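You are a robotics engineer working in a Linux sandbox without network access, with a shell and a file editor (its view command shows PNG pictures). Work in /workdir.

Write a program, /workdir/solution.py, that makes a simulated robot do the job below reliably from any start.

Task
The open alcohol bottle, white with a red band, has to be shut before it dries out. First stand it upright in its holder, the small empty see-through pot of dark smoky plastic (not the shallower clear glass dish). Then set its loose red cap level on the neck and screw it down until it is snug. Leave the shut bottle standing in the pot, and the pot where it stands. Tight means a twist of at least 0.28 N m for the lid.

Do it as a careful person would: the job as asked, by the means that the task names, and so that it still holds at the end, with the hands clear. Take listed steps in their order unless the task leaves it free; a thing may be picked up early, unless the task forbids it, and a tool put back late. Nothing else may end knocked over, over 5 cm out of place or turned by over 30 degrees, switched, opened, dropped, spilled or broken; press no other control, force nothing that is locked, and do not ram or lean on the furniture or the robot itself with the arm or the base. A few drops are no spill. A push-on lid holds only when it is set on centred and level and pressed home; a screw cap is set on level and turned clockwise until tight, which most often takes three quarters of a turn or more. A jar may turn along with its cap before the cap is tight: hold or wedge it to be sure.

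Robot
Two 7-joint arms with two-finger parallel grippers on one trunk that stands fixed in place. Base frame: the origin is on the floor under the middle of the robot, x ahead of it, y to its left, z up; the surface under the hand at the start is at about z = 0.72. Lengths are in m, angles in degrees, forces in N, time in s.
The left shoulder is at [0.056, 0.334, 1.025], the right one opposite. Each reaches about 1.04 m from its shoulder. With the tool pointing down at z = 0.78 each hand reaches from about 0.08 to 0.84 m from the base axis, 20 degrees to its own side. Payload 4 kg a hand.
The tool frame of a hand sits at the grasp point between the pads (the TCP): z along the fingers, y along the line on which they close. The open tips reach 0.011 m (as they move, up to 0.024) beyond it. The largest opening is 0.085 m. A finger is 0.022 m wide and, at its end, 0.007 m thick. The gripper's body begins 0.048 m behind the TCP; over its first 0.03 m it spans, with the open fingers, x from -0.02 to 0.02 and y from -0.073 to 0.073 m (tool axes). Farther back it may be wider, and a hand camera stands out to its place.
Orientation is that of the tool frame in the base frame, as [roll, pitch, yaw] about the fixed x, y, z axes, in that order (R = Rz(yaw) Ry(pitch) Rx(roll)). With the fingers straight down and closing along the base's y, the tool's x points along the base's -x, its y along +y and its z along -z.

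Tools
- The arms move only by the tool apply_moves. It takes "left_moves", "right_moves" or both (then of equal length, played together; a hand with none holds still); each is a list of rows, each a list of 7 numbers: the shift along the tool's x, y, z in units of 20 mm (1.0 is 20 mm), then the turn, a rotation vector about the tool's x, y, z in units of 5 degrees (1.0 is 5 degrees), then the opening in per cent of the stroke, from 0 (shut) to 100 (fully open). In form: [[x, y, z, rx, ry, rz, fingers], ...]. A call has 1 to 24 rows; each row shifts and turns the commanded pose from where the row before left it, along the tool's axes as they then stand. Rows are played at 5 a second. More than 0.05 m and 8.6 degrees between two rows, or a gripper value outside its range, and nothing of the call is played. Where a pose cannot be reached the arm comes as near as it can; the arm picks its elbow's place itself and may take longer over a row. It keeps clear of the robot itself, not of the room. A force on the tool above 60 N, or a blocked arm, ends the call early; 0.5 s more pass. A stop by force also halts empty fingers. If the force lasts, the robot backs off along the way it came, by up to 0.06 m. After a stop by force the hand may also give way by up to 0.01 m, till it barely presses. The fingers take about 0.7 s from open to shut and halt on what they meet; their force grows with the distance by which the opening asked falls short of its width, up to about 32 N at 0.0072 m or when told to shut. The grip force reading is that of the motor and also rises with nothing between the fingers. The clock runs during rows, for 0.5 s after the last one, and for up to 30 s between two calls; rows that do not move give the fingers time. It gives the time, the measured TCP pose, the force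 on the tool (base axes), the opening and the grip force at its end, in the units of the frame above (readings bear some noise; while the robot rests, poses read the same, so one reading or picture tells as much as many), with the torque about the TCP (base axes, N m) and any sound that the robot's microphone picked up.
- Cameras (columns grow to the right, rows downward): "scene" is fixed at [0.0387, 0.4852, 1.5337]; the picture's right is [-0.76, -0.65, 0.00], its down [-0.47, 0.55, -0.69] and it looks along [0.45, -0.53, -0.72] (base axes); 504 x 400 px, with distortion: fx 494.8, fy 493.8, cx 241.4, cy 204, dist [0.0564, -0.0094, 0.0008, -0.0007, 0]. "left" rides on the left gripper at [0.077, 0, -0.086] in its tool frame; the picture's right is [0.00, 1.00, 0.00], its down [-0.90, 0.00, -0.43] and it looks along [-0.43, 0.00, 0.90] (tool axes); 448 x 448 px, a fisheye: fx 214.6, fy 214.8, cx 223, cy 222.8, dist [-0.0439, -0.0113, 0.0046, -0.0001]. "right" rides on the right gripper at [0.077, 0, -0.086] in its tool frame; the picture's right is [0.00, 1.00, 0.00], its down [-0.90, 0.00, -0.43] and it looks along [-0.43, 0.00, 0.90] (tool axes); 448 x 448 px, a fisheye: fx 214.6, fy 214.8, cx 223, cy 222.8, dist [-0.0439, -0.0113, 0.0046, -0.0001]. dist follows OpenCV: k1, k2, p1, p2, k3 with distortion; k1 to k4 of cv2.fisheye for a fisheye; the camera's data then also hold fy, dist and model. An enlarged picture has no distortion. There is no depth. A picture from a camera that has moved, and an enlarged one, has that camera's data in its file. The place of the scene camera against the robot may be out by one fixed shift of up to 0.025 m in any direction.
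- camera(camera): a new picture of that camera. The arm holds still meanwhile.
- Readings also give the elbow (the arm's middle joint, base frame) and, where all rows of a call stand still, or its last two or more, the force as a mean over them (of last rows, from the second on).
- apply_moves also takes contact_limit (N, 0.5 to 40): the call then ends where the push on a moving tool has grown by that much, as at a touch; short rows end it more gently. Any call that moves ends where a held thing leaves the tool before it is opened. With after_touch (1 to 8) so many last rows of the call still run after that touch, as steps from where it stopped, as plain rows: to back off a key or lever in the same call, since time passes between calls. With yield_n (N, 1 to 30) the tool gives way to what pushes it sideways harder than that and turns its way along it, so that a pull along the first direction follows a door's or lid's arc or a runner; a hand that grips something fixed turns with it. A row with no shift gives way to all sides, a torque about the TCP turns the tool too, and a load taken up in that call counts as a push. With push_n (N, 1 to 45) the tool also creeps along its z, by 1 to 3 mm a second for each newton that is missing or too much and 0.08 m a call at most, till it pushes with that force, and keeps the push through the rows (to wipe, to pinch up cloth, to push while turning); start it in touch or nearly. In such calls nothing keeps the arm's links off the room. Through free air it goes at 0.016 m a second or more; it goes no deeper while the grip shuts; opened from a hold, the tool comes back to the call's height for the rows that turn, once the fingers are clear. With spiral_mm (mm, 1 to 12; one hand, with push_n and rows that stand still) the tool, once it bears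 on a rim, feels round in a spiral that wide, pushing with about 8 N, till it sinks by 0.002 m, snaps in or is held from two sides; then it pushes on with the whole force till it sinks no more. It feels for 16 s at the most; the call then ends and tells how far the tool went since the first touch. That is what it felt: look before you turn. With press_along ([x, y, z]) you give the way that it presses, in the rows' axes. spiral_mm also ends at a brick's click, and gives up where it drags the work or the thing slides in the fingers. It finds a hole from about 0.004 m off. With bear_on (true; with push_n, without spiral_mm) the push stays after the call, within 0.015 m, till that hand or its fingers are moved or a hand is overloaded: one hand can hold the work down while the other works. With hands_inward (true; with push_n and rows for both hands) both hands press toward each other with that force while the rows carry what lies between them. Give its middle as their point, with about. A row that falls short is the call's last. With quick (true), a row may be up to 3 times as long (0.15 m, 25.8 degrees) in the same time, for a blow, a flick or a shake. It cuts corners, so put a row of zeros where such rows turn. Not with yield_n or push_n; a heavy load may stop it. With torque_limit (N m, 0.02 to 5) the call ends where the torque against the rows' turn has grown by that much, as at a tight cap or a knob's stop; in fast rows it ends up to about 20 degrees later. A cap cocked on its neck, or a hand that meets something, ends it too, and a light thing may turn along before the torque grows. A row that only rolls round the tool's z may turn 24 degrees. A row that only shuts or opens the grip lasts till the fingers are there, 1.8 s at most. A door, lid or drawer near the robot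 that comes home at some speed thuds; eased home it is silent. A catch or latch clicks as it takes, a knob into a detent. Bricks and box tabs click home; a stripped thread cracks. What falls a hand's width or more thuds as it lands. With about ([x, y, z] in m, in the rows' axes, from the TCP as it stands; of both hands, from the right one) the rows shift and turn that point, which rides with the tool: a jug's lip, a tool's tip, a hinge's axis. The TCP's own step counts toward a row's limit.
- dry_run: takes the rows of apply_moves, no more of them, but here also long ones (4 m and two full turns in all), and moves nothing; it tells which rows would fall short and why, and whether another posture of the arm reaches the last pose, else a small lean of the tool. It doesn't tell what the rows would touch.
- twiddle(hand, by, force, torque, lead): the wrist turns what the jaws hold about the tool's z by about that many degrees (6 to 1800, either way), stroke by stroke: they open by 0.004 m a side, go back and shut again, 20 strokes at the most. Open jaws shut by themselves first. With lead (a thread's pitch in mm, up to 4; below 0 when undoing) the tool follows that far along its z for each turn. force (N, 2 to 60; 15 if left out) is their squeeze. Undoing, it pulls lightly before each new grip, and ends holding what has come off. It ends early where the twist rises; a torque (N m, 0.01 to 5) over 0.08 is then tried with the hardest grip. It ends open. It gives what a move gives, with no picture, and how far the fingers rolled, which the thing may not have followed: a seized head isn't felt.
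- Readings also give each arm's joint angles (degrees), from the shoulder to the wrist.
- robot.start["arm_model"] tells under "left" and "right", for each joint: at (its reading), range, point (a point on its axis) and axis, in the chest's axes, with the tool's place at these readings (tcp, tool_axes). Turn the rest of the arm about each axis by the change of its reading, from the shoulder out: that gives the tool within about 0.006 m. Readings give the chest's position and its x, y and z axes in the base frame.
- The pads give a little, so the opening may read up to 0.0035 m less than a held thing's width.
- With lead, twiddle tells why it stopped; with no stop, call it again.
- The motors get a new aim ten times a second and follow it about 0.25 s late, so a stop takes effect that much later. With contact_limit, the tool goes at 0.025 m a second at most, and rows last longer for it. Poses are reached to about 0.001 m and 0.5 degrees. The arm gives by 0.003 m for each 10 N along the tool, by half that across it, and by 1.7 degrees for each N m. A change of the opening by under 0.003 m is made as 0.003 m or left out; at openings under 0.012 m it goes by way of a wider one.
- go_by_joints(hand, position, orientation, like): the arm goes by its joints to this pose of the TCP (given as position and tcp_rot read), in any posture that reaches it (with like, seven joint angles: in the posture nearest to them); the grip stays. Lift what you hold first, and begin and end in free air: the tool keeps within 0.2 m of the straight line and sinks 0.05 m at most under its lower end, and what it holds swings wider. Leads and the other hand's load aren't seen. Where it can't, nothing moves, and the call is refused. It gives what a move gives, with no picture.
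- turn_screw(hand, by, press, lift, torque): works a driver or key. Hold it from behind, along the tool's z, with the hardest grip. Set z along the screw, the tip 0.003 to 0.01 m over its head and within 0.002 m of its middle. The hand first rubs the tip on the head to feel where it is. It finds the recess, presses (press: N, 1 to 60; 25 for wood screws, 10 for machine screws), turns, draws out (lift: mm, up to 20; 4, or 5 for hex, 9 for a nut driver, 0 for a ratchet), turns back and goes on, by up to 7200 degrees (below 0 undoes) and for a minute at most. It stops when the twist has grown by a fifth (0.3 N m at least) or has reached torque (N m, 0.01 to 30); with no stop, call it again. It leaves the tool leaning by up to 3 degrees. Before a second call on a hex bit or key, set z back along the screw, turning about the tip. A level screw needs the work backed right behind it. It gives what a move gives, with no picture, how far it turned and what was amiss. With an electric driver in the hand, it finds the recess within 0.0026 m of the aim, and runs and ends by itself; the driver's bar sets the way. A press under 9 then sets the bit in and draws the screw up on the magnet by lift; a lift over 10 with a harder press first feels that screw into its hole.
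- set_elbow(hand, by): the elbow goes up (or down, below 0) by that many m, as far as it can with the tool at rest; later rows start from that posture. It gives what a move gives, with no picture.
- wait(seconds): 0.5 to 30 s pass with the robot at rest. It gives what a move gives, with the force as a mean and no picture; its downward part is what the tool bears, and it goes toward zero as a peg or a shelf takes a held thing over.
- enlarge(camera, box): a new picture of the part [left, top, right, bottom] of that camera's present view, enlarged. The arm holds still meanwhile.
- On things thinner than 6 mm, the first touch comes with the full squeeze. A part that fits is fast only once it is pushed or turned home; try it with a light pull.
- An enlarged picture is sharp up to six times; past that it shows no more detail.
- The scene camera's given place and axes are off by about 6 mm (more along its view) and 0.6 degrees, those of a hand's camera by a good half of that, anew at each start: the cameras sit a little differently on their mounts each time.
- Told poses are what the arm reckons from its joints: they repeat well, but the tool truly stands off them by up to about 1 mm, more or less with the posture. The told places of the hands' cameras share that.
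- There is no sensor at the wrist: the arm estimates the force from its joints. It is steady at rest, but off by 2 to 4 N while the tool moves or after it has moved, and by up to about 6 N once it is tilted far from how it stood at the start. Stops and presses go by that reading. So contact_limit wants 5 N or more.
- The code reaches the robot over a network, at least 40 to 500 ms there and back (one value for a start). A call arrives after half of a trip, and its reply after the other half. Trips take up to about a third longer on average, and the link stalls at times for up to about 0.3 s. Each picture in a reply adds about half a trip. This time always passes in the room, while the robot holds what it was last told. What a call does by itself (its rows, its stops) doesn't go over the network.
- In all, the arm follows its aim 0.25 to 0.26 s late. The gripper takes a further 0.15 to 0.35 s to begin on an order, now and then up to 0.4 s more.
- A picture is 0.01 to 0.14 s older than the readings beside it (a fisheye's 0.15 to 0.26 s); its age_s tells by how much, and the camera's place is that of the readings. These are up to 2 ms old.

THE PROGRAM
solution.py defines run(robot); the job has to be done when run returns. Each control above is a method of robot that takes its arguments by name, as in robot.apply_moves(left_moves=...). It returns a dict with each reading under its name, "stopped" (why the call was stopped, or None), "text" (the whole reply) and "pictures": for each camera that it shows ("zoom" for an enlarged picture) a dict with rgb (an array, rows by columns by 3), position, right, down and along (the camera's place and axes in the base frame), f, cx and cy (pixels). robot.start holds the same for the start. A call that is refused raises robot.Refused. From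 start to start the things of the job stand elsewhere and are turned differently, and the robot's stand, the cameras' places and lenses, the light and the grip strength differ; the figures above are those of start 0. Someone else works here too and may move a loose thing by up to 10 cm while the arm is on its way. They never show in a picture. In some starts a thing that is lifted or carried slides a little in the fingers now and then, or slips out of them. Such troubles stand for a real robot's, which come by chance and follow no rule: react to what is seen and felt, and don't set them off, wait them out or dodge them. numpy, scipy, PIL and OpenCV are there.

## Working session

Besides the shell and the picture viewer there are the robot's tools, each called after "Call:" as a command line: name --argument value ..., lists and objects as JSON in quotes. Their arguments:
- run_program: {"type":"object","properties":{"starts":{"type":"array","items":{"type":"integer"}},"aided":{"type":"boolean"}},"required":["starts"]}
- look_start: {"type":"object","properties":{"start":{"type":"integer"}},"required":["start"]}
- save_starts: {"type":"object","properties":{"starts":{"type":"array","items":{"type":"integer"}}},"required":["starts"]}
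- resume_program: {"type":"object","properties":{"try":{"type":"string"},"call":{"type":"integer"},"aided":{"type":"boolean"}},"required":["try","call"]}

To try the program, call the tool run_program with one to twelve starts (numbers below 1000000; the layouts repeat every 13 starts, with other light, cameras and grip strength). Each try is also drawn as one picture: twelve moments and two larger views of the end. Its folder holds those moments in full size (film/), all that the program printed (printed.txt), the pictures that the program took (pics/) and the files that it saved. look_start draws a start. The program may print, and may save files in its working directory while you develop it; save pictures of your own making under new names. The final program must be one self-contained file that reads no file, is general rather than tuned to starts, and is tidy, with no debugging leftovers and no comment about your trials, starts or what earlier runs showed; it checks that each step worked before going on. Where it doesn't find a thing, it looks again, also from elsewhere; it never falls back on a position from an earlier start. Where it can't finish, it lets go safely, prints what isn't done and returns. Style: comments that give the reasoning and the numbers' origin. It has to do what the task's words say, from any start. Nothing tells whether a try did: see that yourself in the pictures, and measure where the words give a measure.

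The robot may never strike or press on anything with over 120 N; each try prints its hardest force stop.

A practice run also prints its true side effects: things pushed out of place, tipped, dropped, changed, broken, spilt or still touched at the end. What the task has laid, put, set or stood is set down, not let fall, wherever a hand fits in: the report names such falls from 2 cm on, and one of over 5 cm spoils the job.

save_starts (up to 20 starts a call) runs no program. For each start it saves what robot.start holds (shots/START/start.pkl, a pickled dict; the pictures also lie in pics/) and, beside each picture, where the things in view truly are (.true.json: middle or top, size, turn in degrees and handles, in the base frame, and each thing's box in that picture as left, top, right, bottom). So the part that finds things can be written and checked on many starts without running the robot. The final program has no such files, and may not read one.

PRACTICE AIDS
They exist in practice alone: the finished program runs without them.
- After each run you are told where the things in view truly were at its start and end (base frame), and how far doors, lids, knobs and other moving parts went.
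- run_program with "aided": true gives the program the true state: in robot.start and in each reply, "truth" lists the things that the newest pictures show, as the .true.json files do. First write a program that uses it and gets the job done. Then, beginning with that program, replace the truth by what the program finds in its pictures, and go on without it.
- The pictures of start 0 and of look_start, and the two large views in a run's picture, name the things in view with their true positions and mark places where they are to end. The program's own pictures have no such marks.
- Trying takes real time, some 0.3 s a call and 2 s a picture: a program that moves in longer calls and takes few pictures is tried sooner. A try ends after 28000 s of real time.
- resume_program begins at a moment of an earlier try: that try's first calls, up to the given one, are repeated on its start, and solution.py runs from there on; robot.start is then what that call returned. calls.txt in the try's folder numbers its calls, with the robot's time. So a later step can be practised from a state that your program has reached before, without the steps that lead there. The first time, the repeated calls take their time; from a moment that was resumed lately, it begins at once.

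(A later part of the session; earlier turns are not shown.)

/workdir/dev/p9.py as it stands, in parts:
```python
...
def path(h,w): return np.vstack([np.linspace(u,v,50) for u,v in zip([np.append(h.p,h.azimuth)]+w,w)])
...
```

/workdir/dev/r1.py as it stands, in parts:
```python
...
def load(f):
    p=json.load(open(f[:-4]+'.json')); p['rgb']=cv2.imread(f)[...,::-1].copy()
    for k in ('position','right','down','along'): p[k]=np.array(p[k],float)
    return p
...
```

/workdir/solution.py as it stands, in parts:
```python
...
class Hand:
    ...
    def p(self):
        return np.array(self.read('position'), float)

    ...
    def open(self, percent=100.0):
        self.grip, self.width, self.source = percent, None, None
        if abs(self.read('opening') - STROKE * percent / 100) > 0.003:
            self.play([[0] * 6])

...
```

View /workdir/runs/032_start2004/film.png

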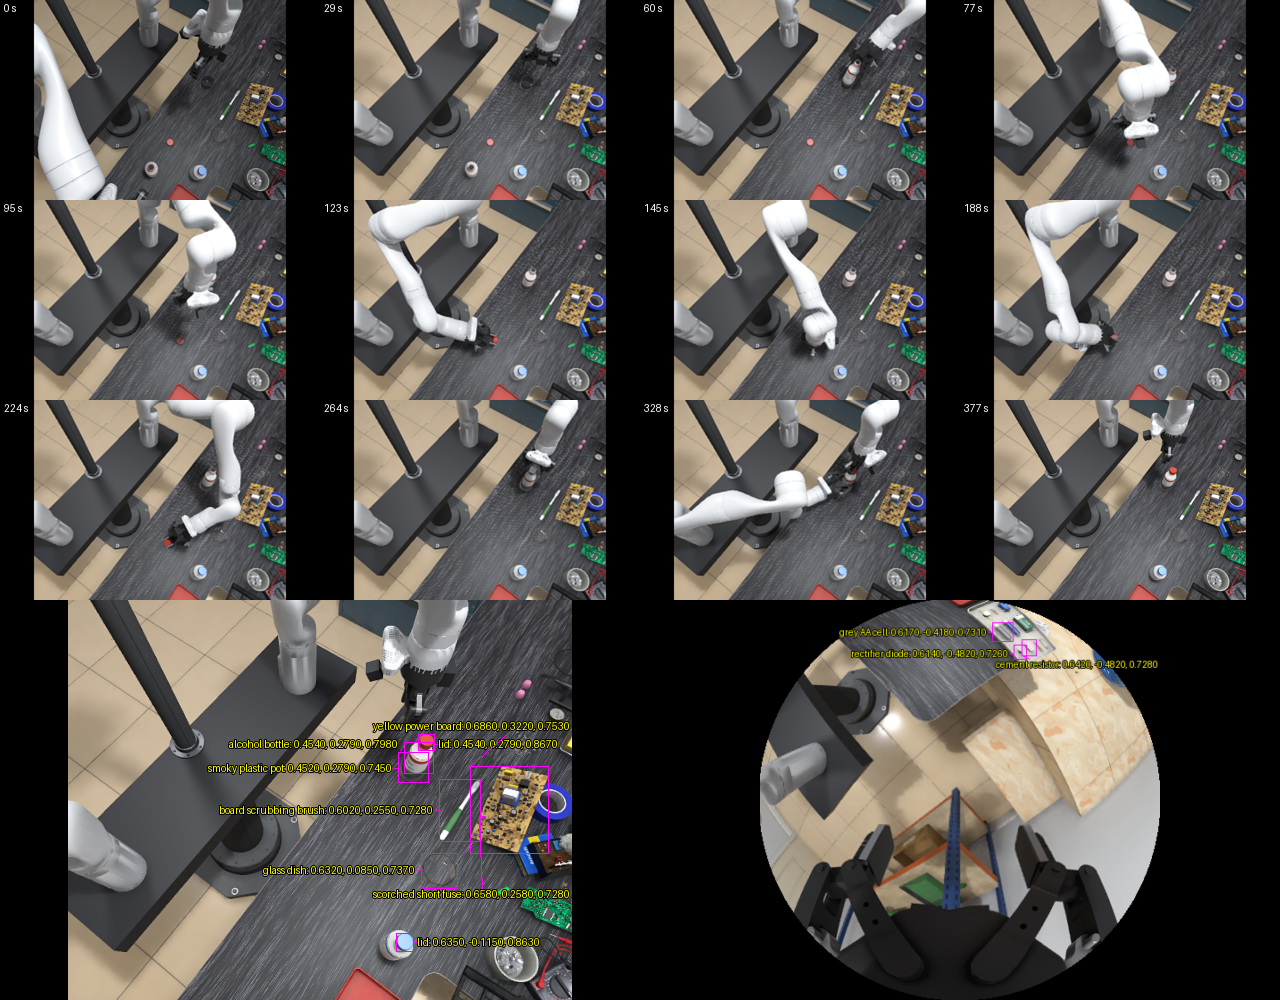

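Call:
run_program --starts '[2012,7001,7002,7003,7004,7005,7006,7007,7008,7009,7010,7011]'

```text
start 2012: the program ran to its end; ended at 344 s after 222 calls; force stops 0; side effects: none; picture: runs/033_start2012/film.png
truly, at the start (base frame, m): alcohol bottle middle [0.441, 0.131, 0.794], turned -131.0 degrees; dark jar top [0.412, 0.433, 0.724], turned -28.0 degrees; lid middle [0.549, -0.065, 0.863], turned -90.0 degrees; distilled water bottle middle [0.549, -0.065, 0.794], turned -90.0 degrees; lid middle [0.47, -0.07, 0.728], turned 90.0 degrees; smoky plastic pot middle [0.412, 0.433, 0.745], turned -28.0 degrees; pink knob middle [0.57, 0.65, 0.728], turned 90.0 degrees; pink knob middle [0.57, 0.69, 0.728], turned 90.0 degrees; open tin of tip tinner middle [0.675, 0.64, 0.726], turned 90.0 degrees; red parts tray middle [0.564, -0.195, 0.729], turned 90.0 degrees; yellow power board middle [0.686, 0.322, 0.753], turned 96.0 degrees; soldering iron middle [0.722, 0.705, 0.765], turned -180.0 degrees; glass dish middle [0.632, 0.085, 0.737], turned 90.0 degrees; cellulose tip sponge middle [0.76, 0.595, 0.731]; iron stand middle [0.715, 0.705, 0.752], turned 90.0 degrees; steel sponge dish middle [0.76, 0.595, 0.728], turned 90.0 degrees
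truly, at the end (base frame, m): alcohol bottle middle [0.41, 0.431, 0.798], turned -130.0 degrees; lid middle [0.41, 0.431, 0.867], turned -131.0 degrees; smoky plastic pot middle [0.412, 0.433, 0.745], turned -28.0 degrees; yellow power board middle [0.686, 0.322, 0.753], turned 96.0 degrees; board scrubbing brush middle [0.602, 0.255, 0.728], turned 90.0 degrees; scorched short fuse middle [0.658, 0.258, 0.728], turned 96.0 degrees; pink knob middle [0.57, 0.65, 0.728], turned 90.0 degrees; blue tape roll middle [0.764, 0.386, 0.735], turned 90.0 degrees; rectifier diode middle [0.528, -0.432, 0.726], turned 90.0 degrees; pink knob middle [0.57, 0.69, 0.728], turned 90.0 degrees; cement resistor middle [0.556, -0.432, 0.728], turned 90.0 degrees; open tin of tip tinner middle [0.675, 0.64, 0.726], turned 90.0 degrees; brown ceramic fuse middle [0.583, -0.44, 0.727], turned 90.0 degrees; grey AA cell middle [0.531, -0.368, 0.731], turned 90.0 degrees; white ceramic fuse middle [0.603, -0.44, 0.727], turned 90.0 degrees; blue AA cell middle [0.559, -0.368, 0.731], turned 90.0 degrees
truly, parts that move: wire clip jaw turns from 0 (shut) to 26 (open) degrees: -0 at the start, -0 to -0 on the way, -0 at the end; temperature dial turns from -120 (shut) to 120 (open) degrees: -120 at the start, -120 to -120 on the way, -120 at the end
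Setback: what the left hand held has slipped out of its grip.
The cap is tight, at a twist of about 0.49 N m.
Done: the shut bottle stands in its pot.

start 7001: the program ran to its end; ended at 270 s after 165 calls; force stops 0; side effects: none; picture: runs/033_start7001/film.png
truly, at the start (base frame, m): alcohol bottle middle [0.527, 0.043, 0.794], turned 154.0 degrees; dark jar top [0.532, 0.334, 0.724], turned -37.0 degrees; lid middle [0.635, -0.021, 0.863], turned -90.0 degrees; distilled water bottle middle [0.635, -0.021, 0.794], turned -90.0 degrees; lid middle [0.47, -0.07, 0.728], turned 90.0 degrees; red parts tray middle [0.65, -0.151, 0.729], turned 90.0 degrees; disc thermostat middle [0.625, -0.261, 0.729], turned 90.0 degrees; new short pink fuse middle [0.65, -0.261, 0.727], turned 90.0 degrees; smoky plastic pot middle [0.532, 0.334, 0.745], turned -37.0 degrees; blue spare relay middle [0.678, -0.261, 0.732], turned 90.0 degrees; grey AA cell middle [0.617, -0.324, 0.731], turned 90.0 degrees; blue AA cell middle [0.645, -0.324, 0.731], turned 90.0 degrees; board scrubbing brush middle [0.602, 0.255, 0.728], turned 90.0 degrees; grey parts tray middle [0.65, -0.326, 0.729], turned 90.0 degrees; nine volt battery middle [0.682, -0.324, 0.733], turned 90.0 degrees; scorched short fuse middle [0.658, 0.258, 0.728], turned 97.0 degrees
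truly, at the end (base frame, m): alcohol bottle middle [0.531, 0.336, 0.798], turned -174.0 degrees; lid middle [0.531, 0.336, 0.867], turned 179.0 degrees; smoky plastic pot middle [0.532, 0.335, 0.745], turned -37.0 degrees; board scrubbing brush middle [0.602, 0.255, 0.728], turned 90.0 degrees; scorched short fuse middle [0.658, 0.258, 0.728], turned 97.0 degrees; yellow power board middle [0.686, 0.322, 0.753], turned 97.0 degrees; glass dish middle [0.632, 0.085, 0.737], turned 90.0 degrees; lid middle [0.635, -0.021, 0.863], turned -90.0 degrees; blue tape roll middle [0.763, 0.386, 0.735], turned 90.0 degrees; flux paste box middle [0.794, 0.251, 0.735], turned 138.0 degrees; distilled water bottle middle [0.635, -0.021, 0.794], turned -90.0 degrees; wire clip jaw middle [0.772, 0.135, 0.726], turned to -0.0 degrees (shut 0.0, open 26.0); green wire clip middle [0.772, 0.135, 0.723], turned 60.0 degrees; dusting brush middle [0.859, 0.335, 0.793], turned -107.0 degrees; black board housing middle [0.902, 0.345, 0.771], turned 48.0 degrees
truly, parts that move: wire clip jaw turns from 0 (shut) to 26 (open) degrees: -0 at the start, -0 to -0 on the way, -0 at the end
The cap is tight, at a twist of about 0.59 N m.
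Done: the shut bottle stands in its pot.

start 7002: the program ran to its end; ended at 292 s after 183 calls; force stops 0; side effects: none; picture: runs/033_start7002/film.png
truly, at the start (base frame, m): alcohol bottle middle [0.425, 0.073, 0.794], turned -160.0 degrees; dark jar top [0.321, 0.132, 0.724], turned 53.0 degrees; lid middle [0.471, -0.065, 0.863], turned -90.0 degrees; distilled water bottle middle [0.471, -0.065, 0.794], turned -90.0 degrees; board scrubbing brush middle [0.502, 0.255, 0.728], turned 90.0 degrees; yellow power board middle [0.586, 0.322, 0.753], turned 96.0 degrees; lid middle [0.37, -0.07, 0.728], turned 90.0 degrees; glass dish middle [0.532, 0.085, 0.737], turned 90.0 degrees; red parts tray middle [0.486, -0.195, 0.729], turned 90.0 degrees; smoky plastic pot middle [0.321, 0.132, 0.745], turned 53.0 degrees; flux paste box middle [0.694, 0.251, 0.735], turned 138.0 degrees; dusting brush middle [0.759, 0.335, 0.793], turned -107.0 degrees; blue tape roll middle [0.664, 0.386, 0.735], turned 90.0 degrees; disc thermostat middle [0.461, -0.305, 0.729], turned 90.0 degrees; blue spare relay middle [0.513, -0.305, 0.732], turned 90.0 degrees
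truly, at the end (base frame, m): alcohol bottle middle [0.321, 0.133, 0.798], turned -170.0 degrees; lid middle [0.321, 0.133, 0.867], turned 176.0 degrees; smoky plastic pot middle [0.321, 0.132, 0.745], turned 53.0 degrees; lid middle [0.471, -0.065, 0.863], turned -90.0 degrees; distilled water bottle middle [0.471, -0.065, 0.794], turned -90.0 degrees; glass dish middle [0.532, 0.085, 0.737], turned 90.0 degrees; cement resistor middle [0.478, -0.432, 0.728], turned 90.0 degrees; board scrubbing brush middle [0.502, 0.255, 0.728], turned 90.0 degrees; brown ceramic fuse middle [0.505, -0.44, 0.727], turned 90.0 degrees; white ceramic fuse middle [0.525, -0.44, 0.727], turned 90.0 degrees; grey AA cell middle [0.453, -0.368, 0.731], turned 90.0 degrees; blue AA cell middle [0.481, -0.368, 0.731], turned 90.0 degrees; grey parts tray middle [0.486, -0.37, 0.729], turned 90.0 degrees; nine volt battery middle [0.518, -0.368, 0.733], turned 90.0 degrees; disc thermostat middle [0.461, -0.305, 0.729], turned 90.0 degrees; red parts tray middle [0.486, -0.195, 0.729], turned 90.0 degrees
truly, parts that move: wire clip jaw turns from 0 (shut) to 26 (open) degrees: -0 at the start, -0 to -0 on the way, -0 at the end; temperature dial turns from -120 (shut) to 120 (open) degrees: -120 at the start, -120 to -120 on the way, -120 at the end
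The cap is tight, at a twist of about 0.55 N m.
Done: the shut bottle stands in its pot.

start 7003: the program ran to its end; ended at 268 s after 222 calls; force stops 0; side effects: none; picture: runs/033_start7003/film.png
truly, at the start (base frame, m): alcohol bottle middle [0.495, -0.045, 0.794], turned 155.0 degrees; dark jar top [0.426, 0.246, 0.724], turned -68.0 degrees; lid middle [0.585, -0.065, 0.863], turned -90.0 degrees; lid middle [0.42, -0.12, 0.728], turned 90.0 degrees; smoky plastic pot middle [0.426, 0.246, 0.745], turned -68.0 degrees; distilled water bottle middle [0.585, -0.065, 0.794], turned -90.0 degrees; board scrubbing brush middle [0.552, 0.205, 0.728], turned 90.0 degrees; disc thermostat middle [0.575, -0.305, 0.729], turned 90.0 degrees; glass dish middle [0.582, 0.035, 0.737], turned 90.0 degrees; red parts tray middle [0.6, -0.195, 0.729], turned 90.0 degrees; scorched short fuse middle [0.608, 0.208, 0.728], turned 96.0 degrees; new short pink fuse middle [0.6, -0.305, 0.727], turned 90.0 degrees; grey AA cell middle [0.567, -0.368, 0.731], turned 90.0 degrees; blue spare relay middle [0.627, -0.305, 0.732], turned 90.0 degrees; blue AA cell middle [0.595, -0.368, 0.731], turned 90.0 degrees; yellow power board middle [0.636, 0.272, 0.753], turned 96.0 degrees
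truly, at the end (base frame, m): alcohol bottle middle [0.429, 0.246, 0.798], turned -144.0 degrees; lid middle [0.429, 0.246, 0.867], turned 163.0 degrees; smoky plastic pot middle [0.427, 0.246, 0.745], turned -69.0 degrees; board scrubbing brush middle [0.552, 0.205, 0.728], turned 90.0 degrees; scorched short fuse middle [0.608, 0.208, 0.728], turned 96.0 degrees; yellow power board middle [0.636, 0.272, 0.753], turned 96.0 degrees; lid middle [0.585, -0.065, 0.863], turned -90.0 degrees; glass dish middle [0.582, 0.035, 0.737], turned 90.0 degrees; distilled water bottle middle [0.585, -0.065, 0.794], turned -90.0 degrees; flux paste box middle [0.744, 0.201, 0.735], turned 138.0 degrees; blue tape roll middle [0.714, 0.336, 0.735], turned 90.0 degrees; wire clip jaw middle [0.722, 0.085, 0.726], turned to -0.0 degrees (shut 0.0, open 26.0); green wire clip middle [0.722, 0.085, 0.723], turned 60.0 degrees; dusting brush middle [0.809, 0.285, 0.793], turned -107.0 degrees; rectifier diode middle [0.564, -0.432, 0.726], turned 90.0 degrees; cement resistor middle [0.592, -0.432, 0.728], turned 90.0 degrees
truly, parts that move: wire clip jaw turns from 0 (shut) to 26 (open) degrees: -0 at the start, -0 to -0 on the way, -0 at the end; sixth board button slides from 0 (shut) to 1 (open) mm: -0 at the start, -0 to -0 on the way, -0 at the end
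Setback: what the left hand held has slipped out of its grip.
The cap is tight, at a twist of about 0.54 N m.
Done: the shut bottle stands in its pot.

start 7004: the program ran to its end; ended at 312 s after 215 calls; force stops 0; side effects: none; picture: runs/033_start7004/film.png
truly, at the start (base frame, m): alcohol bottle middle [0.441, 0.131, 0.794], turned -131.0 degrees; dark jar top [0.412, 0.433, 0.724], turned -28.0 degrees; lid middle [0.549, -0.065, 0.863], turned -90.0 degrees; distilled water bottle middle [0.549, -0.065, 0.794], turned -90.0 degrees; lid middle [0.47, -0.07, 0.728], turned 90.0 degrees; smoky plastic pot middle [0.412, 0.433, 0.745], turned -28.0 degrees; glass dish middle [0.632, 0.085, 0.737], turned 90.0 degrees; yellow power board middle [0.686, 0.322, 0.753], turned 96.0 degrees; red parts tray middle [0.564, -0.195, 0.729], turned 90.0 degrees; pink knob middle [0.57, 0.65, 0.728], turned 90.0 degrees; board scrubbing brush middle [0.602, 0.255, 0.728], turned 90.0 degrees; pink knob middle [0.57, 0.69, 0.728], turned 90.0 degrees; open tin of tip tinner middle [0.675, 0.64, 0.726], turned 90.0 degrees; blue tape roll middle [0.764, 0.386, 0.735], turned 90.0 degrees; soldering iron middle [0.722, 0.705, 0.765], turned -180.0 degrees; disc thermostat middle [0.539, -0.305, 0.729], turned 90.0 degrees
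truly, at the end (base frame, m): alcohol bottle middle [0.413, 0.434, 0.798], turned -84.0 degrees; lid middle [0.413, 0.434, 0.867], turned -156.0 degrees; smoky plastic pot middle [0.413, 0.434, 0.745], turned -29.0 degrees; yellow power board middle [0.686, 0.322, 0.753], turned 96.0 degrees; board scrubbing brush middle [0.602, 0.255, 0.728], turned 90.0 degrees; scorched short fuse middle [0.658, 0.258, 0.728], turned 96.0 degrees; pink knob middle [0.57, 0.65, 0.728], turned 90.0 degrees; blue tape roll middle [0.764, 0.386, 0.735], turned 90.0 degrees; rectifier diode middle [0.528, -0.432, 0.726], turned 90.0 degrees; pink knob middle [0.57, 0.69, 0.728], turned 90.0 degrees; cement resistor middle [0.556, -0.432, 0.728], turned 90.0 degrees; open tin of tip tinner middle [0.675, 0.64, 0.726], turned 90.0 degrees; brown ceramic fuse middle [0.583, -0.44, 0.727], turned 90.0 degrees; grey AA cell middle [0.531, -0.368, 0.731], turned 90.0 degrees; white ceramic fuse middle [0.603, -0.44, 0.727], turned 90.0 degrees; blue AA cell middle [0.559, -0.368, 0.731], turned 90.0 degrees
truly, parts that move: wire clip jaw turns from 0 (shut) to 26 (open) degrees: -0 at the start, -0 to -0 on the way, -0 at the end; temperature dial turns from -120 (shut) to 120 (open) degrees: -120 at the start, -120 to -120 on the way, -120 at the end; soldering station switch turns from -11 (shut) to 11 (open) degrees: -11 at the start, -11 to -11 on the way, -11 at the end
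Setback: what the left hand held has slipped out of its grip.
The cap is tight, at a twist of about 0.77 N m.
Done: the shut bottle stands in its pot.

start 7005: the program ran to its end; ended at 240 s after 186 calls; force stops 0; side effects: none; picture: runs/033_start7005/film.png
truly, at the start (base frame, m): alcohol bottle middle [0.587, 0.005, 0.794], turned -170.0 degrees; dark jar top [0.408, 0.079, 0.724], turned 167.0 degrees; lid middle [0.635, -0.094, 0.863], turned -90.0 degrees; distilled water bottle middle [0.635, -0.094, 0.794], turned -90.0 degrees; lid middle [0.47, -0.07, 0.728], turned 90.0 degrees; red parts tray middle [0.65, -0.224, 0.729], turned 90.0 degrees; board scrubbing brush middle [0.602, 0.255, 0.728], turned 90.0 degrees; smoky plastic pot middle [0.408, 0.079, 0.745], turned 167.0 degrees; disc thermostat middle [0.625, -0.334, 0.729], turned 90.0 degrees; new short pink fuse middle [0.65, -0.334, 0.727], turned 90.0 degrees; yellow power board middle [0.686, 0.322, 0.753], turned 97.0 degrees; glass dish middle [0.632, 0.085, 0.737], turned 90.0 degrees; blue spare relay middle [0.678, -0.334, 0.732], turned 90.0 degrees; grey AA cell middle [0.617, -0.397, 0.731], turned 90.0 degrees; blue AA cell middle [0.645, -0.397, 0.731], turned 90.0 degrees; grey parts tray middle [0.65, -0.399, 0.729], turned 90.0 degrees
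truly, at the end (base frame, m): alcohol bottle middle [0.407, 0.082, 0.798], turned -178.0 degrees; lid middle [0.407, 0.082, 0.867], turned 167.0 degrees; smoky plastic pot middle [0.407, 0.08, 0.745], turned 166.0 degrees; lid middle [0.635, -0.094, 0.863], turned -90.0 degrees; distilled water bottle middle [0.635, -0.094, 0.794], turned -90.0 degrees; glass dish middle [0.632, 0.085, 0.737], turned 90.0 degrees; board scrubbing brush middle [0.602, 0.255, 0.728], turned 90.0 degrees; rectifier diode middle [0.614, -0.461, 0.726], turned 90.0 degrees; cement resistor middle [0.642, -0.461, 0.728], turned 90.0 degrees; grey AA cell middle [0.617, -0.397, 0.731], turned 90.0 degrees
truly, parts that move: range dial turns from 0 (shut) to 150 (open) degrees: -0 at the start, -0 to -0 on the way, -0 at the end; wire clip jaw turns from 0 (shut) to 26 (open) degrees: -0 at the start, -0 to -0 on the way, -0 at the end
The cap is tight, at a twist of about 0.70 N m.
Done: the shut bottle stands in its pot.

start 7006: the program ran to its end; ended at 274 s after 210 calls; force stops 0; side effects: none; picture: runs/033_start7006/film.png
truly, at the start (base frame, m): alcohol bottle middle [0.51, 0.044, 0.794], turned -55.0 degrees; dark jar top [0.45, 0.277, 0.724], turned 127.0 degrees; lid middle [0.635, -0.106, 0.863], turned -90.0 degrees; distilled water bottle middle [0.635, -0.106, 0.794], turned -90.0 degrees; lid middle [0.47, -0.17, 0.728], turned 90.0 degrees; smoky plastic pot middle [0.45, 0.277, 0.745], turned 127.0 degrees; red parts tray middle [0.65, -0.236, 0.729], turned 90.0 degrees; glass dish middle [0.632, -0.015, 0.737], turned 90.0 degrees; board scrubbing brush middle [0.602, 0.155, 0.728], turned 90.0 degrees; yellow power board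 middle [0.686, 0.222, 0.753], turned 97.0 degrees; disc thermostat middle [0.625, -0.346, 0.729], turned 90.0 degrees; new short pink fuse middle [0.65, -0.346, 0.727], turned 90.0 degrees; blue spare relay middle [0.678, -0.346, 0.732], turned 90.0 degrees; grey AA cell middle [0.617, -0.409, 0.731], turned 90.0 degrees; blue AA cell middle [0.645, -0.409, 0.731], turned 90.0 degrees; grey parts tray middle [0.65, -0.411, 0.729], turned 90.0 degrees
truly, at the end (base frame, m): alcohol bottle middle [0.447, 0.276, 0.798], turned -40.0 degrees; lid middle [0.447, 0.276, 0.867], turned 169.0 degrees; smoky plastic pot middle [0.448, 0.278, 0.745], turned 126.0 degrees; board scrubbing brush middle [0.602, 0.155, 0.728], turned 90.0 degrees; scorched short fuse middle [0.658, 0.158, 0.728], turned 97.0 degrees; yellow power board middle [0.686, 0.222, 0.753], turned 97.0 degrees; glass dish middle [0.632, -0.015, 0.737], turned 90.0 degrees; lid middle [0.635, -0.106, 0.863], turned -90.0 degrees; blue tape roll middle [0.763, 0.286, 0.735], turned 90.0 degrees; rectifier diode middle [0.614, -0.473, 0.726], turned 90.0 degrees; distilled water bottle middle [0.635, -0.106, 0.794], turned -90.0 degrees; cement resistor middle [0.642, -0.473, 0.728], turned 90.0 degrees; flux paste box middle [0.794, 0.151, 0.735], turned 138.0 degrees; grey AA cell middle [0.617, -0.409, 0.731], turned 90.0 degrees; pink knob middle [0.57, 0.55, 0.728], turned 90.0 degrees
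truly, parts that move: wire clip jaw turns from 0 (shut) to 26 (open) degrees: -0 at the start, -0 to -0 on the way, -0 at the end; temperature dial turns from -120 (shut) to 120 (open) degrees: -120 at the start, -120 to -120 on the way, -120 at the end
The cap is tight, at a twist of about 0.54 N m.
Done: the shut bottle stands in its pot.

start 7007: the program ran to its end; ended at 263 s after 208 calls; force stops 0; side effects: none; picture: runs/033_start7007/film.png
truly, at the start (base frame, m): alcohol bottle middle [0.335, 0.121, 0.794], turned 101.0 degrees; dark jar top [0.463, 0.009, 0.724], turned -66.0 degrees; lid middle [0.484, -0.165, 0.863], turned -90.0 degrees; distilled water bottle middle [0.484, -0.165, 0.794], turned -90.0 degrees; lid middle [0.42, -0.17, 0.728], turned 90.0 degrees; smoky plastic pot middle [0.463, 0.009, 0.745], turned -66.0 degrees; glass dish middle [0.582, -0.015, 0.737], turned 90.0 degrees; yellow power board middle [0.636, 0.222, 0.753], turned 96.0 degrees; board scrubbing brush middle [0.552, 0.155, 0.728], turned 90.0 degrees; red parts tray middle [0.499, -0.295, 0.729], turned 90.0 degrees
truly, at the end (base frame, m): alcohol bottle middle [0.463, 0.01, 0.798], turned 100.0 degrees; lid middle [0.463, 0.01, 0.867], turned 179.0 degrees; lid middle [0.484, -0.165, 0.863], turned -90.0 degrees; distilled water bottle middle [0.484, -0.165, 0.794], turned -90.0 degrees; smoky plastic pot middle [0.463, 0.009, 0.745], turned -66.0 degrees; glass dish middle [0.582, -0.015, 0.737], turned 90.0 degrees; rectifier diode middle [0.463, -0.532, 0.726], turned 90.0 degrees; board scrubbing brush middle [0.552, 0.155, 0.728], turned 90.0 degrees; cement resistor middle [0.491, -0.532, 0.728], turned 90.0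 degrees; grey AA cell middle [0.466, -0.468, 0.731], turned 90.0 degrees; brown ceramic fuse middle [0.518, -0.54, 0.727], turned 90.0 degrees; blue AA cell middle [0.494, -0.468, 0.731], turned 90.0 degrees; white ceramic fuse middle [0.538, -0.54, 0.727], turned 90.0 degrees; grey parts tray middle [0.499, -0.47, 0.729], turned 90.0 degrees; scorched short fuse middle [0.608, 0.158, 0.728], turned 96.0 degrees; red parts tray middle [0.499, -0.295, 0.729], turned 90.0 degrees
truly, parts that move: wire clip jaw turns from 0 (shut) to 26 (open) degrees: -0 at the start, -0 to -0 on the way, -0 at the end; sixth board button slides from 0 (shut) to 1 (open) mm: -0 at the start, -0 to -0 on the way, -0 at the end; temperature dial turns from -120 (shut) to 120 (open) degrees: -120 at the start, -120 to -120 on the way, -120 at the end
The cap is tight, at a twist of about 0.44 N m.
Done: the shut bottle stands in its pot.

start 7008: the program ran to its end; ended at 259 s after 180 calls; force stops 0; side effects: none; picture: runs/033_start7008/film.png
truly, at the start (base frame, m): alcohol bottle middle [0.547, 0.075, 0.794], turned -26.0 degrees; dark jar top [0.397, 0.134, 0.724], turned -156.0 degrees; lid middle [0.568, -0.065, 0.863], turned -90.0 degrees; distilled water bottle middle [0.568, -0.065, 0.794], turned -90.0 degrees; lid middle [0.47, -0.07, 0.728], turned 90.0 degrees; board scrubbing brush middle [0.602, 0.255, 0.728], turned 90.0 degrees; yellow power board middle [0.686, 0.322, 0.753], turned 96.0 degrees; scorched short fuse middle [0.658, 0.258, 0.728], turned 96.0 degrees; red parts tray middle [0.583, -0.195, 0.729], turned 90.0 degrees; smoky plastic pot middle [0.397, 0.134, 0.745], turned -156.0 degrees; glass dish middle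 [0.632, 0.085, 0.737], turned 90.0 degrees; disc thermostat middle [0.558, -0.305, 0.729], turned 90.0 degrees; new short pink fuse middle [0.583, -0.305, 0.727], turned 90.0 degrees; blue tape roll middle [0.764, 0.386, 0.735], turned 90.0 degrees; blue spare relay middle [0.61, -0.305, 0.732], turned 90.0 degrees; flux paste box middle [0.794, 0.251, 0.735], turned 138.0 degrees
truly, at the end (base frame, m): alcohol bottle middle [0.398, 0.137, 0.798], turned -31.0 degrees; lid middle [0.398, 0.137, 0.867], turned 177.0 degrees; smoky plastic pot middle [0.397, 0.135, 0.745], turned -156.0 degrees; lid middle [0.568, -0.065, 0.863], turned -90.0 degrees; distilled water bottle middle [0.568, -0.065, 0.794], turned -90.0 degrees; glass dish middle [0.632, 0.085, 0.737], turned 90.0 degrees; board scrubbing brush middle [0.602, 0.255, 0.728], turned 90.0 degrees; rectifier diode middle [0.547, -0.432, 0.726], turned 90.0 degrees; cement resistor middle [0.575, -0.432, 0.728], turned 90.0 degrees; brown ceramic fuse middle [0.602, -0.44, 0.727], turned 90.0 degrees; grey AA cell middle [0.55, -0.368, 0.731], turned 90.0 degrees; scorched short fuse middle [0.658, 0.258, 0.728], turned 96.0 degrees; white ceramic fuse middle [0.622, -0.44, 0.727], turned 90.0 degrees; blue AA cell middle [0.578, -0.368, 0.731], turned 90.0 degrees; red parts tray middle [0.583, -0.195, 0.729], turned 90.0 degrees; grey parts tray middle [0.583, -0.37, 0.729], turned 90.0 degrees
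truly, parts that move: wire clip jaw turns from 0 (shut) to 26 (open) degrees: -0 at the start, -0 to -0 on the way, -0 at the end; sixth board button slides from 0 (shut) to 1 (open) mm: -0 at the start, -0 to -0 on the way, -0 at the end
The cap is tight, at a twist of about 0.52 N m.
Done: the shut bottle stands in its pot.

start 7009: the program ran to its end; ended at 229 s after 165 calls; force stops 0; side effects: none; picture: runs/033_start7009/film.png
truly, at the start (base frame, m): alcohol bottle middle [0.475, -0.216, 0.794], turned -35.0 degrees; dark jar top [0.452, 0.279, 0.724], turned 126.0 degrees; grey AA cell middle [0.617, -0.418, 0.731], turned 90.0 degrees; disc thermostat middle [0.625, -0.355, 0.729], turned 90.0 degrees; blue AA cell middle [0.645, -0.418, 0.731], turned 90.0 degrees; grey parts tray middle [0.65, -0.42, 0.729], turned 90.0 degrees; lid middle [0.635, -0.115, 0.863], turned -90.0 degrees; blue spare relay middle [0.678, -0.355, 0.732], turned 90.0 degrees; cement resistor middle [0.642, -0.482, 0.728], turned 90.0 degrees; nine volt battery middle [0.682, -0.418, 0.733], turned 90.0 degrees; red parts tray middle [0.65, -0.245, 0.729], turned 90.0 degrees; smoky plastic pot middle [0.452, 0.279, 0.745], turned 126.0 degrees; distilled water bottle middle [0.635, -0.115, 0.794], turned -90.0 degrees; glass dish middle [0.632, 0.085, 0.737], turned 90.0 degrees; lid middle [0.47, -0.07, 0.728], turned 90.0 degrees; board scrubbing brush middle [0.602, 0.255, 0.728], turned 90.0 degrees
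truly, at the end (base frame, m): alcohol bottle middle [0.451, 0.281, 0.798], turned -47.0 degrees; lid middle [0.451, 0.281, 0.867], turned -172.0 degrees; smoky plastic pot middle [0.452, 0.279, 0.745], turned 126.0 degrees; board scrubbing brush middle [0.602, 0.255, 0.728], turned 90.0 degrees; scorched short fuse middle [0.658, 0.258, 0.728], turned 97.0 degrees; glass dish middle [0.632, 0.085, 0.737], turned 90.0 degrees; yellow power board middle [0.686, 0.322, 0.753], turned 97.0 degrees; lid middle [0.635, -0.115, 0.863], turned -90.0 degrees; rectifier diode middle [0.614, -0.482, 0.726], turned 90.0 degrees; wire clip jaw middle [0.772, 0.135, 0.726], turned to -0.0 degrees (shut 0.0, open 26.0); green wire clip middle [0.772, 0.135, 0.723], turned 60.0 degrees; flux paste box middle [0.794, 0.251, 0.735], turned 138.0 degrees; distilled water bottle middle [0.635, -0.115, 0.794], turned -90.0 degrees; cement resistor middle [0.642, -0.482, 0.728], turned 90.0 degrees; grey AA cell middle [0.617, -0.418, 0.731], turned 90.0 degrees; blue tape roll middle [0.763, 0.386, 0.735], turned 90.0 degrees
truly, parts that move: wire clip jaw turns from 0 (shut) to 26 (open) degrees: -0 at the start, -0 to -0 on the way, -0 at the end; sixth board button slides from 0 (shut) to 1 (open) mm: -0 at the start, -0 to -0 on the way, -0 at the end
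The cap is tight, at a twist of about 0.44 N m.
Done: the shut bottle stands in its pot.

start 7010: the program ran to its end; ended at 298 s after 206 calls; force stops 0; side effects: none; picture: runs/033_start7010/film.png
truly, at the start (base frame, m): alcohol bottle middle [0.398, -0.043, 0.794], turned 168.0 degrees; dark jar top [0.439, 0.247, 0.724], turned -30.0 degrees; lid middle [0.524, -0.115, 0.863], turned -90.0 degrees; smoky plastic pot middle [0.439, 0.247, 0.745], turned -30.0 degrees; distilled water bottle middle [0.524, -0.115, 0.794], turned -90.0 degrees; board scrubbing brush middle [0.552, 0.205, 0.728], turned 90.0 degrees; yellow power board middle [0.636, 0.272, 0.753], turned 97.0 degrees; red parts tray middle [0.539, -0.245, 0.729], turned 90.0 degrees; disc thermostat middle [0.514, -0.355, 0.729], turned 90.0 degrees; blue spare relay middle [0.567, -0.355, 0.732], turned 90.0 degrees; lid middle [0.42, -0.12, 0.728], turned 90.0 degrees; grey AA cell middle [0.506, -0.418, 0.731], turned 90.0 degrees; blue AA cell middle [0.534, -0.418, 0.731], turned 90.0 degrees; nine volt battery middle [0.571, -0.418, 0.733], turned 90.0 degrees; grey parts tray middle [0.539, -0.42, 0.729], turned 90.0 degrees; glass dish middle [0.582, 0.035, 0.737], turned 90.0 degrees
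truly, at the end (base frame, m): alcohol bottle middle [0.44, 0.248, 0.798], turned 168.0 degrees; lid middle [0.44, 0.248, 0.867], turned 176.0 degrees; smoky plastic pot middle [0.44, 0.247, 0.745], turned -30.0 degrees; board scrubbing brush middle [0.552, 0.205, 0.728], turned 90.0 degrees; scorched short fuse middle [0.608, 0.208, 0.728], turned 97.0 degrees; yellow power board middle [0.636, 0.272, 0.753], turned 97.0 degrees; glass dish middle [0.582, 0.035, 0.737], turned 90.0 degrees; lid middle [0.524, -0.115, 0.863], turned -90.0 degrees; flux paste box middle [0.744, 0.201, 0.735], turned 138.0 degrees; blue tape roll middle [0.713, 0.336, 0.735], turned 90.0 degrees; cement resistor middle [0.531, -0.482, 0.728], turned 90.0 degrees; wire clip jaw middle [0.722, 0.085, 0.726], turned to -0.0 degrees (shut 0.0, open 26.0); distilled water bottle middle [0.524, -0.115, 0.794], turned -90.0 degrees; green wire clip middle [0.722, 0.085, 0.723], turned 60.0 degrees; grey AA cell middle [0.506, -0.418, 0.731], turned 90.0 degrees; brown ceramic fuse middle [0.558, -0.49, 0.727], turned 90.0 degrees
truly, parts that move: wire clip jaw turns from 0 (shut) to 26 (open) degrees: -0 at the start, -0 to -0 on the way, -0 at the end; temperature dial turns from -120 (shut) to 120 (open) degrees: -120 at the start, -120 to -120 on the way, -120 at the end
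Setback: what the left hand held has slipped out of its grip.
The cap is tight, at a twist of about 0.64 N m.
Done: the shut bottle stands in its pot.

start 7011: the program ran to its end; ended at 262 s after 199 calls; force stops 0; side effects: none; picture: runs/033_start7011/film.png
truly, at the start (base frame, m): alcohol bottle middle [0.31, 0.02, 0.794], turned 39.0 degrees; dark jar top [0.433, 0.148, 0.724], turned 40.0 degrees; lid middle [0.524, -0.165, 0.863], turned -90.0 degrees; distilled water bottle middle [0.524, -0.165, 0.794], turned -90.0 degrees; smoky plastic pot middle [0.433, 0.148, 0.745], turned 40.0 degrees; yellow power board middle [0.636, 0.222, 0.753], turned 97.0 degrees; board scrubbing brush middle [0.552, 0.155, 0.728], turned 90.0 degrees; scorched short fuse middle [0.608, 0.158, 0.728], turned 97.0 degrees; lid middle [0.42, -0.17, 0.728], turned 90.0 degrees; red parts tray middle [0.539, -0.295, 0.729], turned 90.0 degrees; disc thermostat middle [0.514, -0.405, 0.729], turned 90.0 degrees; blue tape roll middle [0.713, 0.286, 0.735], turned 90.0 degrees; glass dish middle [0.582, -0.015, 0.737], turned 90.0 degrees; blue spare relay middle [0.567, -0.405, 0.732], turned 90.0 degrees; new short pink fuse middle [0.539, -0.405, 0.727], turned 90.0 degrees; flux paste box middle [0.744, 0.151, 0.735], turned 138.0 degrees
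truly, at the end (base frame, m): alcohol bottle middle [0.433, 0.149, 0.798], turned 55.0 degrees; lid middle [0.433, 0.149, 0.867], turned 180.0 degrees; smoky plastic pot middle [0.433, 0.148, 0.745], turned 40.0 degrees; lid middle [0.524, -0.165, 0.863], turned -90.0 degrees; board scrubbing brush middle [0.552, 0.155, 0.728], turned 90.0 degrees; glass dish middle [0.582, -0.015, 0.737], turned 90.0 degrees; distilled water bottle middle [0.524, -0.165, 0.794], turned -90.0 degrees; yellow power board middle [0.636, 0.222, 0.753], turned 97.0 degrees; cement resistor middle [0.531, -0.532, 0.728], turned 90.0 degrees; grey AA cell middle [0.506, -0.468, 0.731], turned 90.0 degrees; blue AA cell middle [0.534, -0.468, 0.731], turned 90.0 degrees; brown ceramic fuse middle [0.558, -0.54, 0.727], turned 90.0 degrees; grey parts tray middle [0.539, -0.47, 0.729], turned 90.0 degrees; white ceramic fuse middle [0.578, -0.54, 0.727], turned 90.0 degrees; nine volt battery middle [0.571, -0.468, 0.733], turned 90.0 degrees; disc thermostat middle [0.514, -0.405, 0.729], turned 90.0 degrees
truly, parts that move: wire clip jaw turns from 0 (shut) to 26 (open) degrees: -0 at the start, -0 to -0 on the way, -0 at the end
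The cap is tight, at a twist of about 0.40 N m.
Done: the shut bottle stands in its pot.
```

```bash
cd /workdir && md5sum solution.py runs/032_start2000/solution.py runs/033_start7011/solution.py && grep -n -i -E "trial|debug|truth|pickle|practice|start [0-9]" solution.py; awk 'length>120' solution.py | wc -l; grep -l Setback runs/03[23]_*/printed.txt | wc -l; cat runs/03[23]_*/printed.txt | grep Setback | sort | uniq -c; cat runs/03[23]_*/printed.txt | grep -o "about [0-9.]*" | sort | sed -n '1p;$p'
python3 - <<'EOF'
import glob,json,os
for r in ('032_start2004','033_start2012','033_start7003','033_start7004','033_start7010','033_start7001'):
    fs=sorted(glob.glob(f'runs/{r}/pics/*_left.json')+glob.glob(f'runs/{r}/pics/*_right.json'),key=lambda f:int(os.path.basename(f).split('_')[0]))
    P=[json.load(open(f)) for f in fs]
    print(r,'pictures with the fingers shut on the loose cap:',[(round(p['position'][0],2),round(p['position'][1],2)) for p in P if .78<p['position'][2]<.86 and p['along'][2]<-.5])
EOF
```

```text
3905a112096ccb30b4935f75e698c2ab  solution.py
3905a112096ccb30b4935f75e698c2ab  runs/032_start2000/solution.py
3905a112096ccb30b4935f75e698c2ab  runs/033_start7011/solution.py
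0
5
      6 Setback: what the left hand held has slipped out of its grip.
about 0.36
about 1.12
032_start2004 pictures with the fingers shut on the loose cap: [(0.52, -0.12), (0.59, 0.03), (0.34, -0.19), (0.47, -0.14)]
033_start2012 pictures with the fingers shut on the loose cap: [(0.37, -0.07)]
033_start7003 pictures with the fingers shut on the loose cap: [(0.47, -0.18), (0.51, -0.0)]
033_start7004 pictures with the fingers shut on the loose cap: [(0.37, -0.07), (0.53, 0.27)]
033_start7010 pictures with the fingers shut on the loose cap: [(0.47, -0.06)]
033_start7001 pictures with the fingers shut on the loose cap: [(0.53, -0.12)]
```

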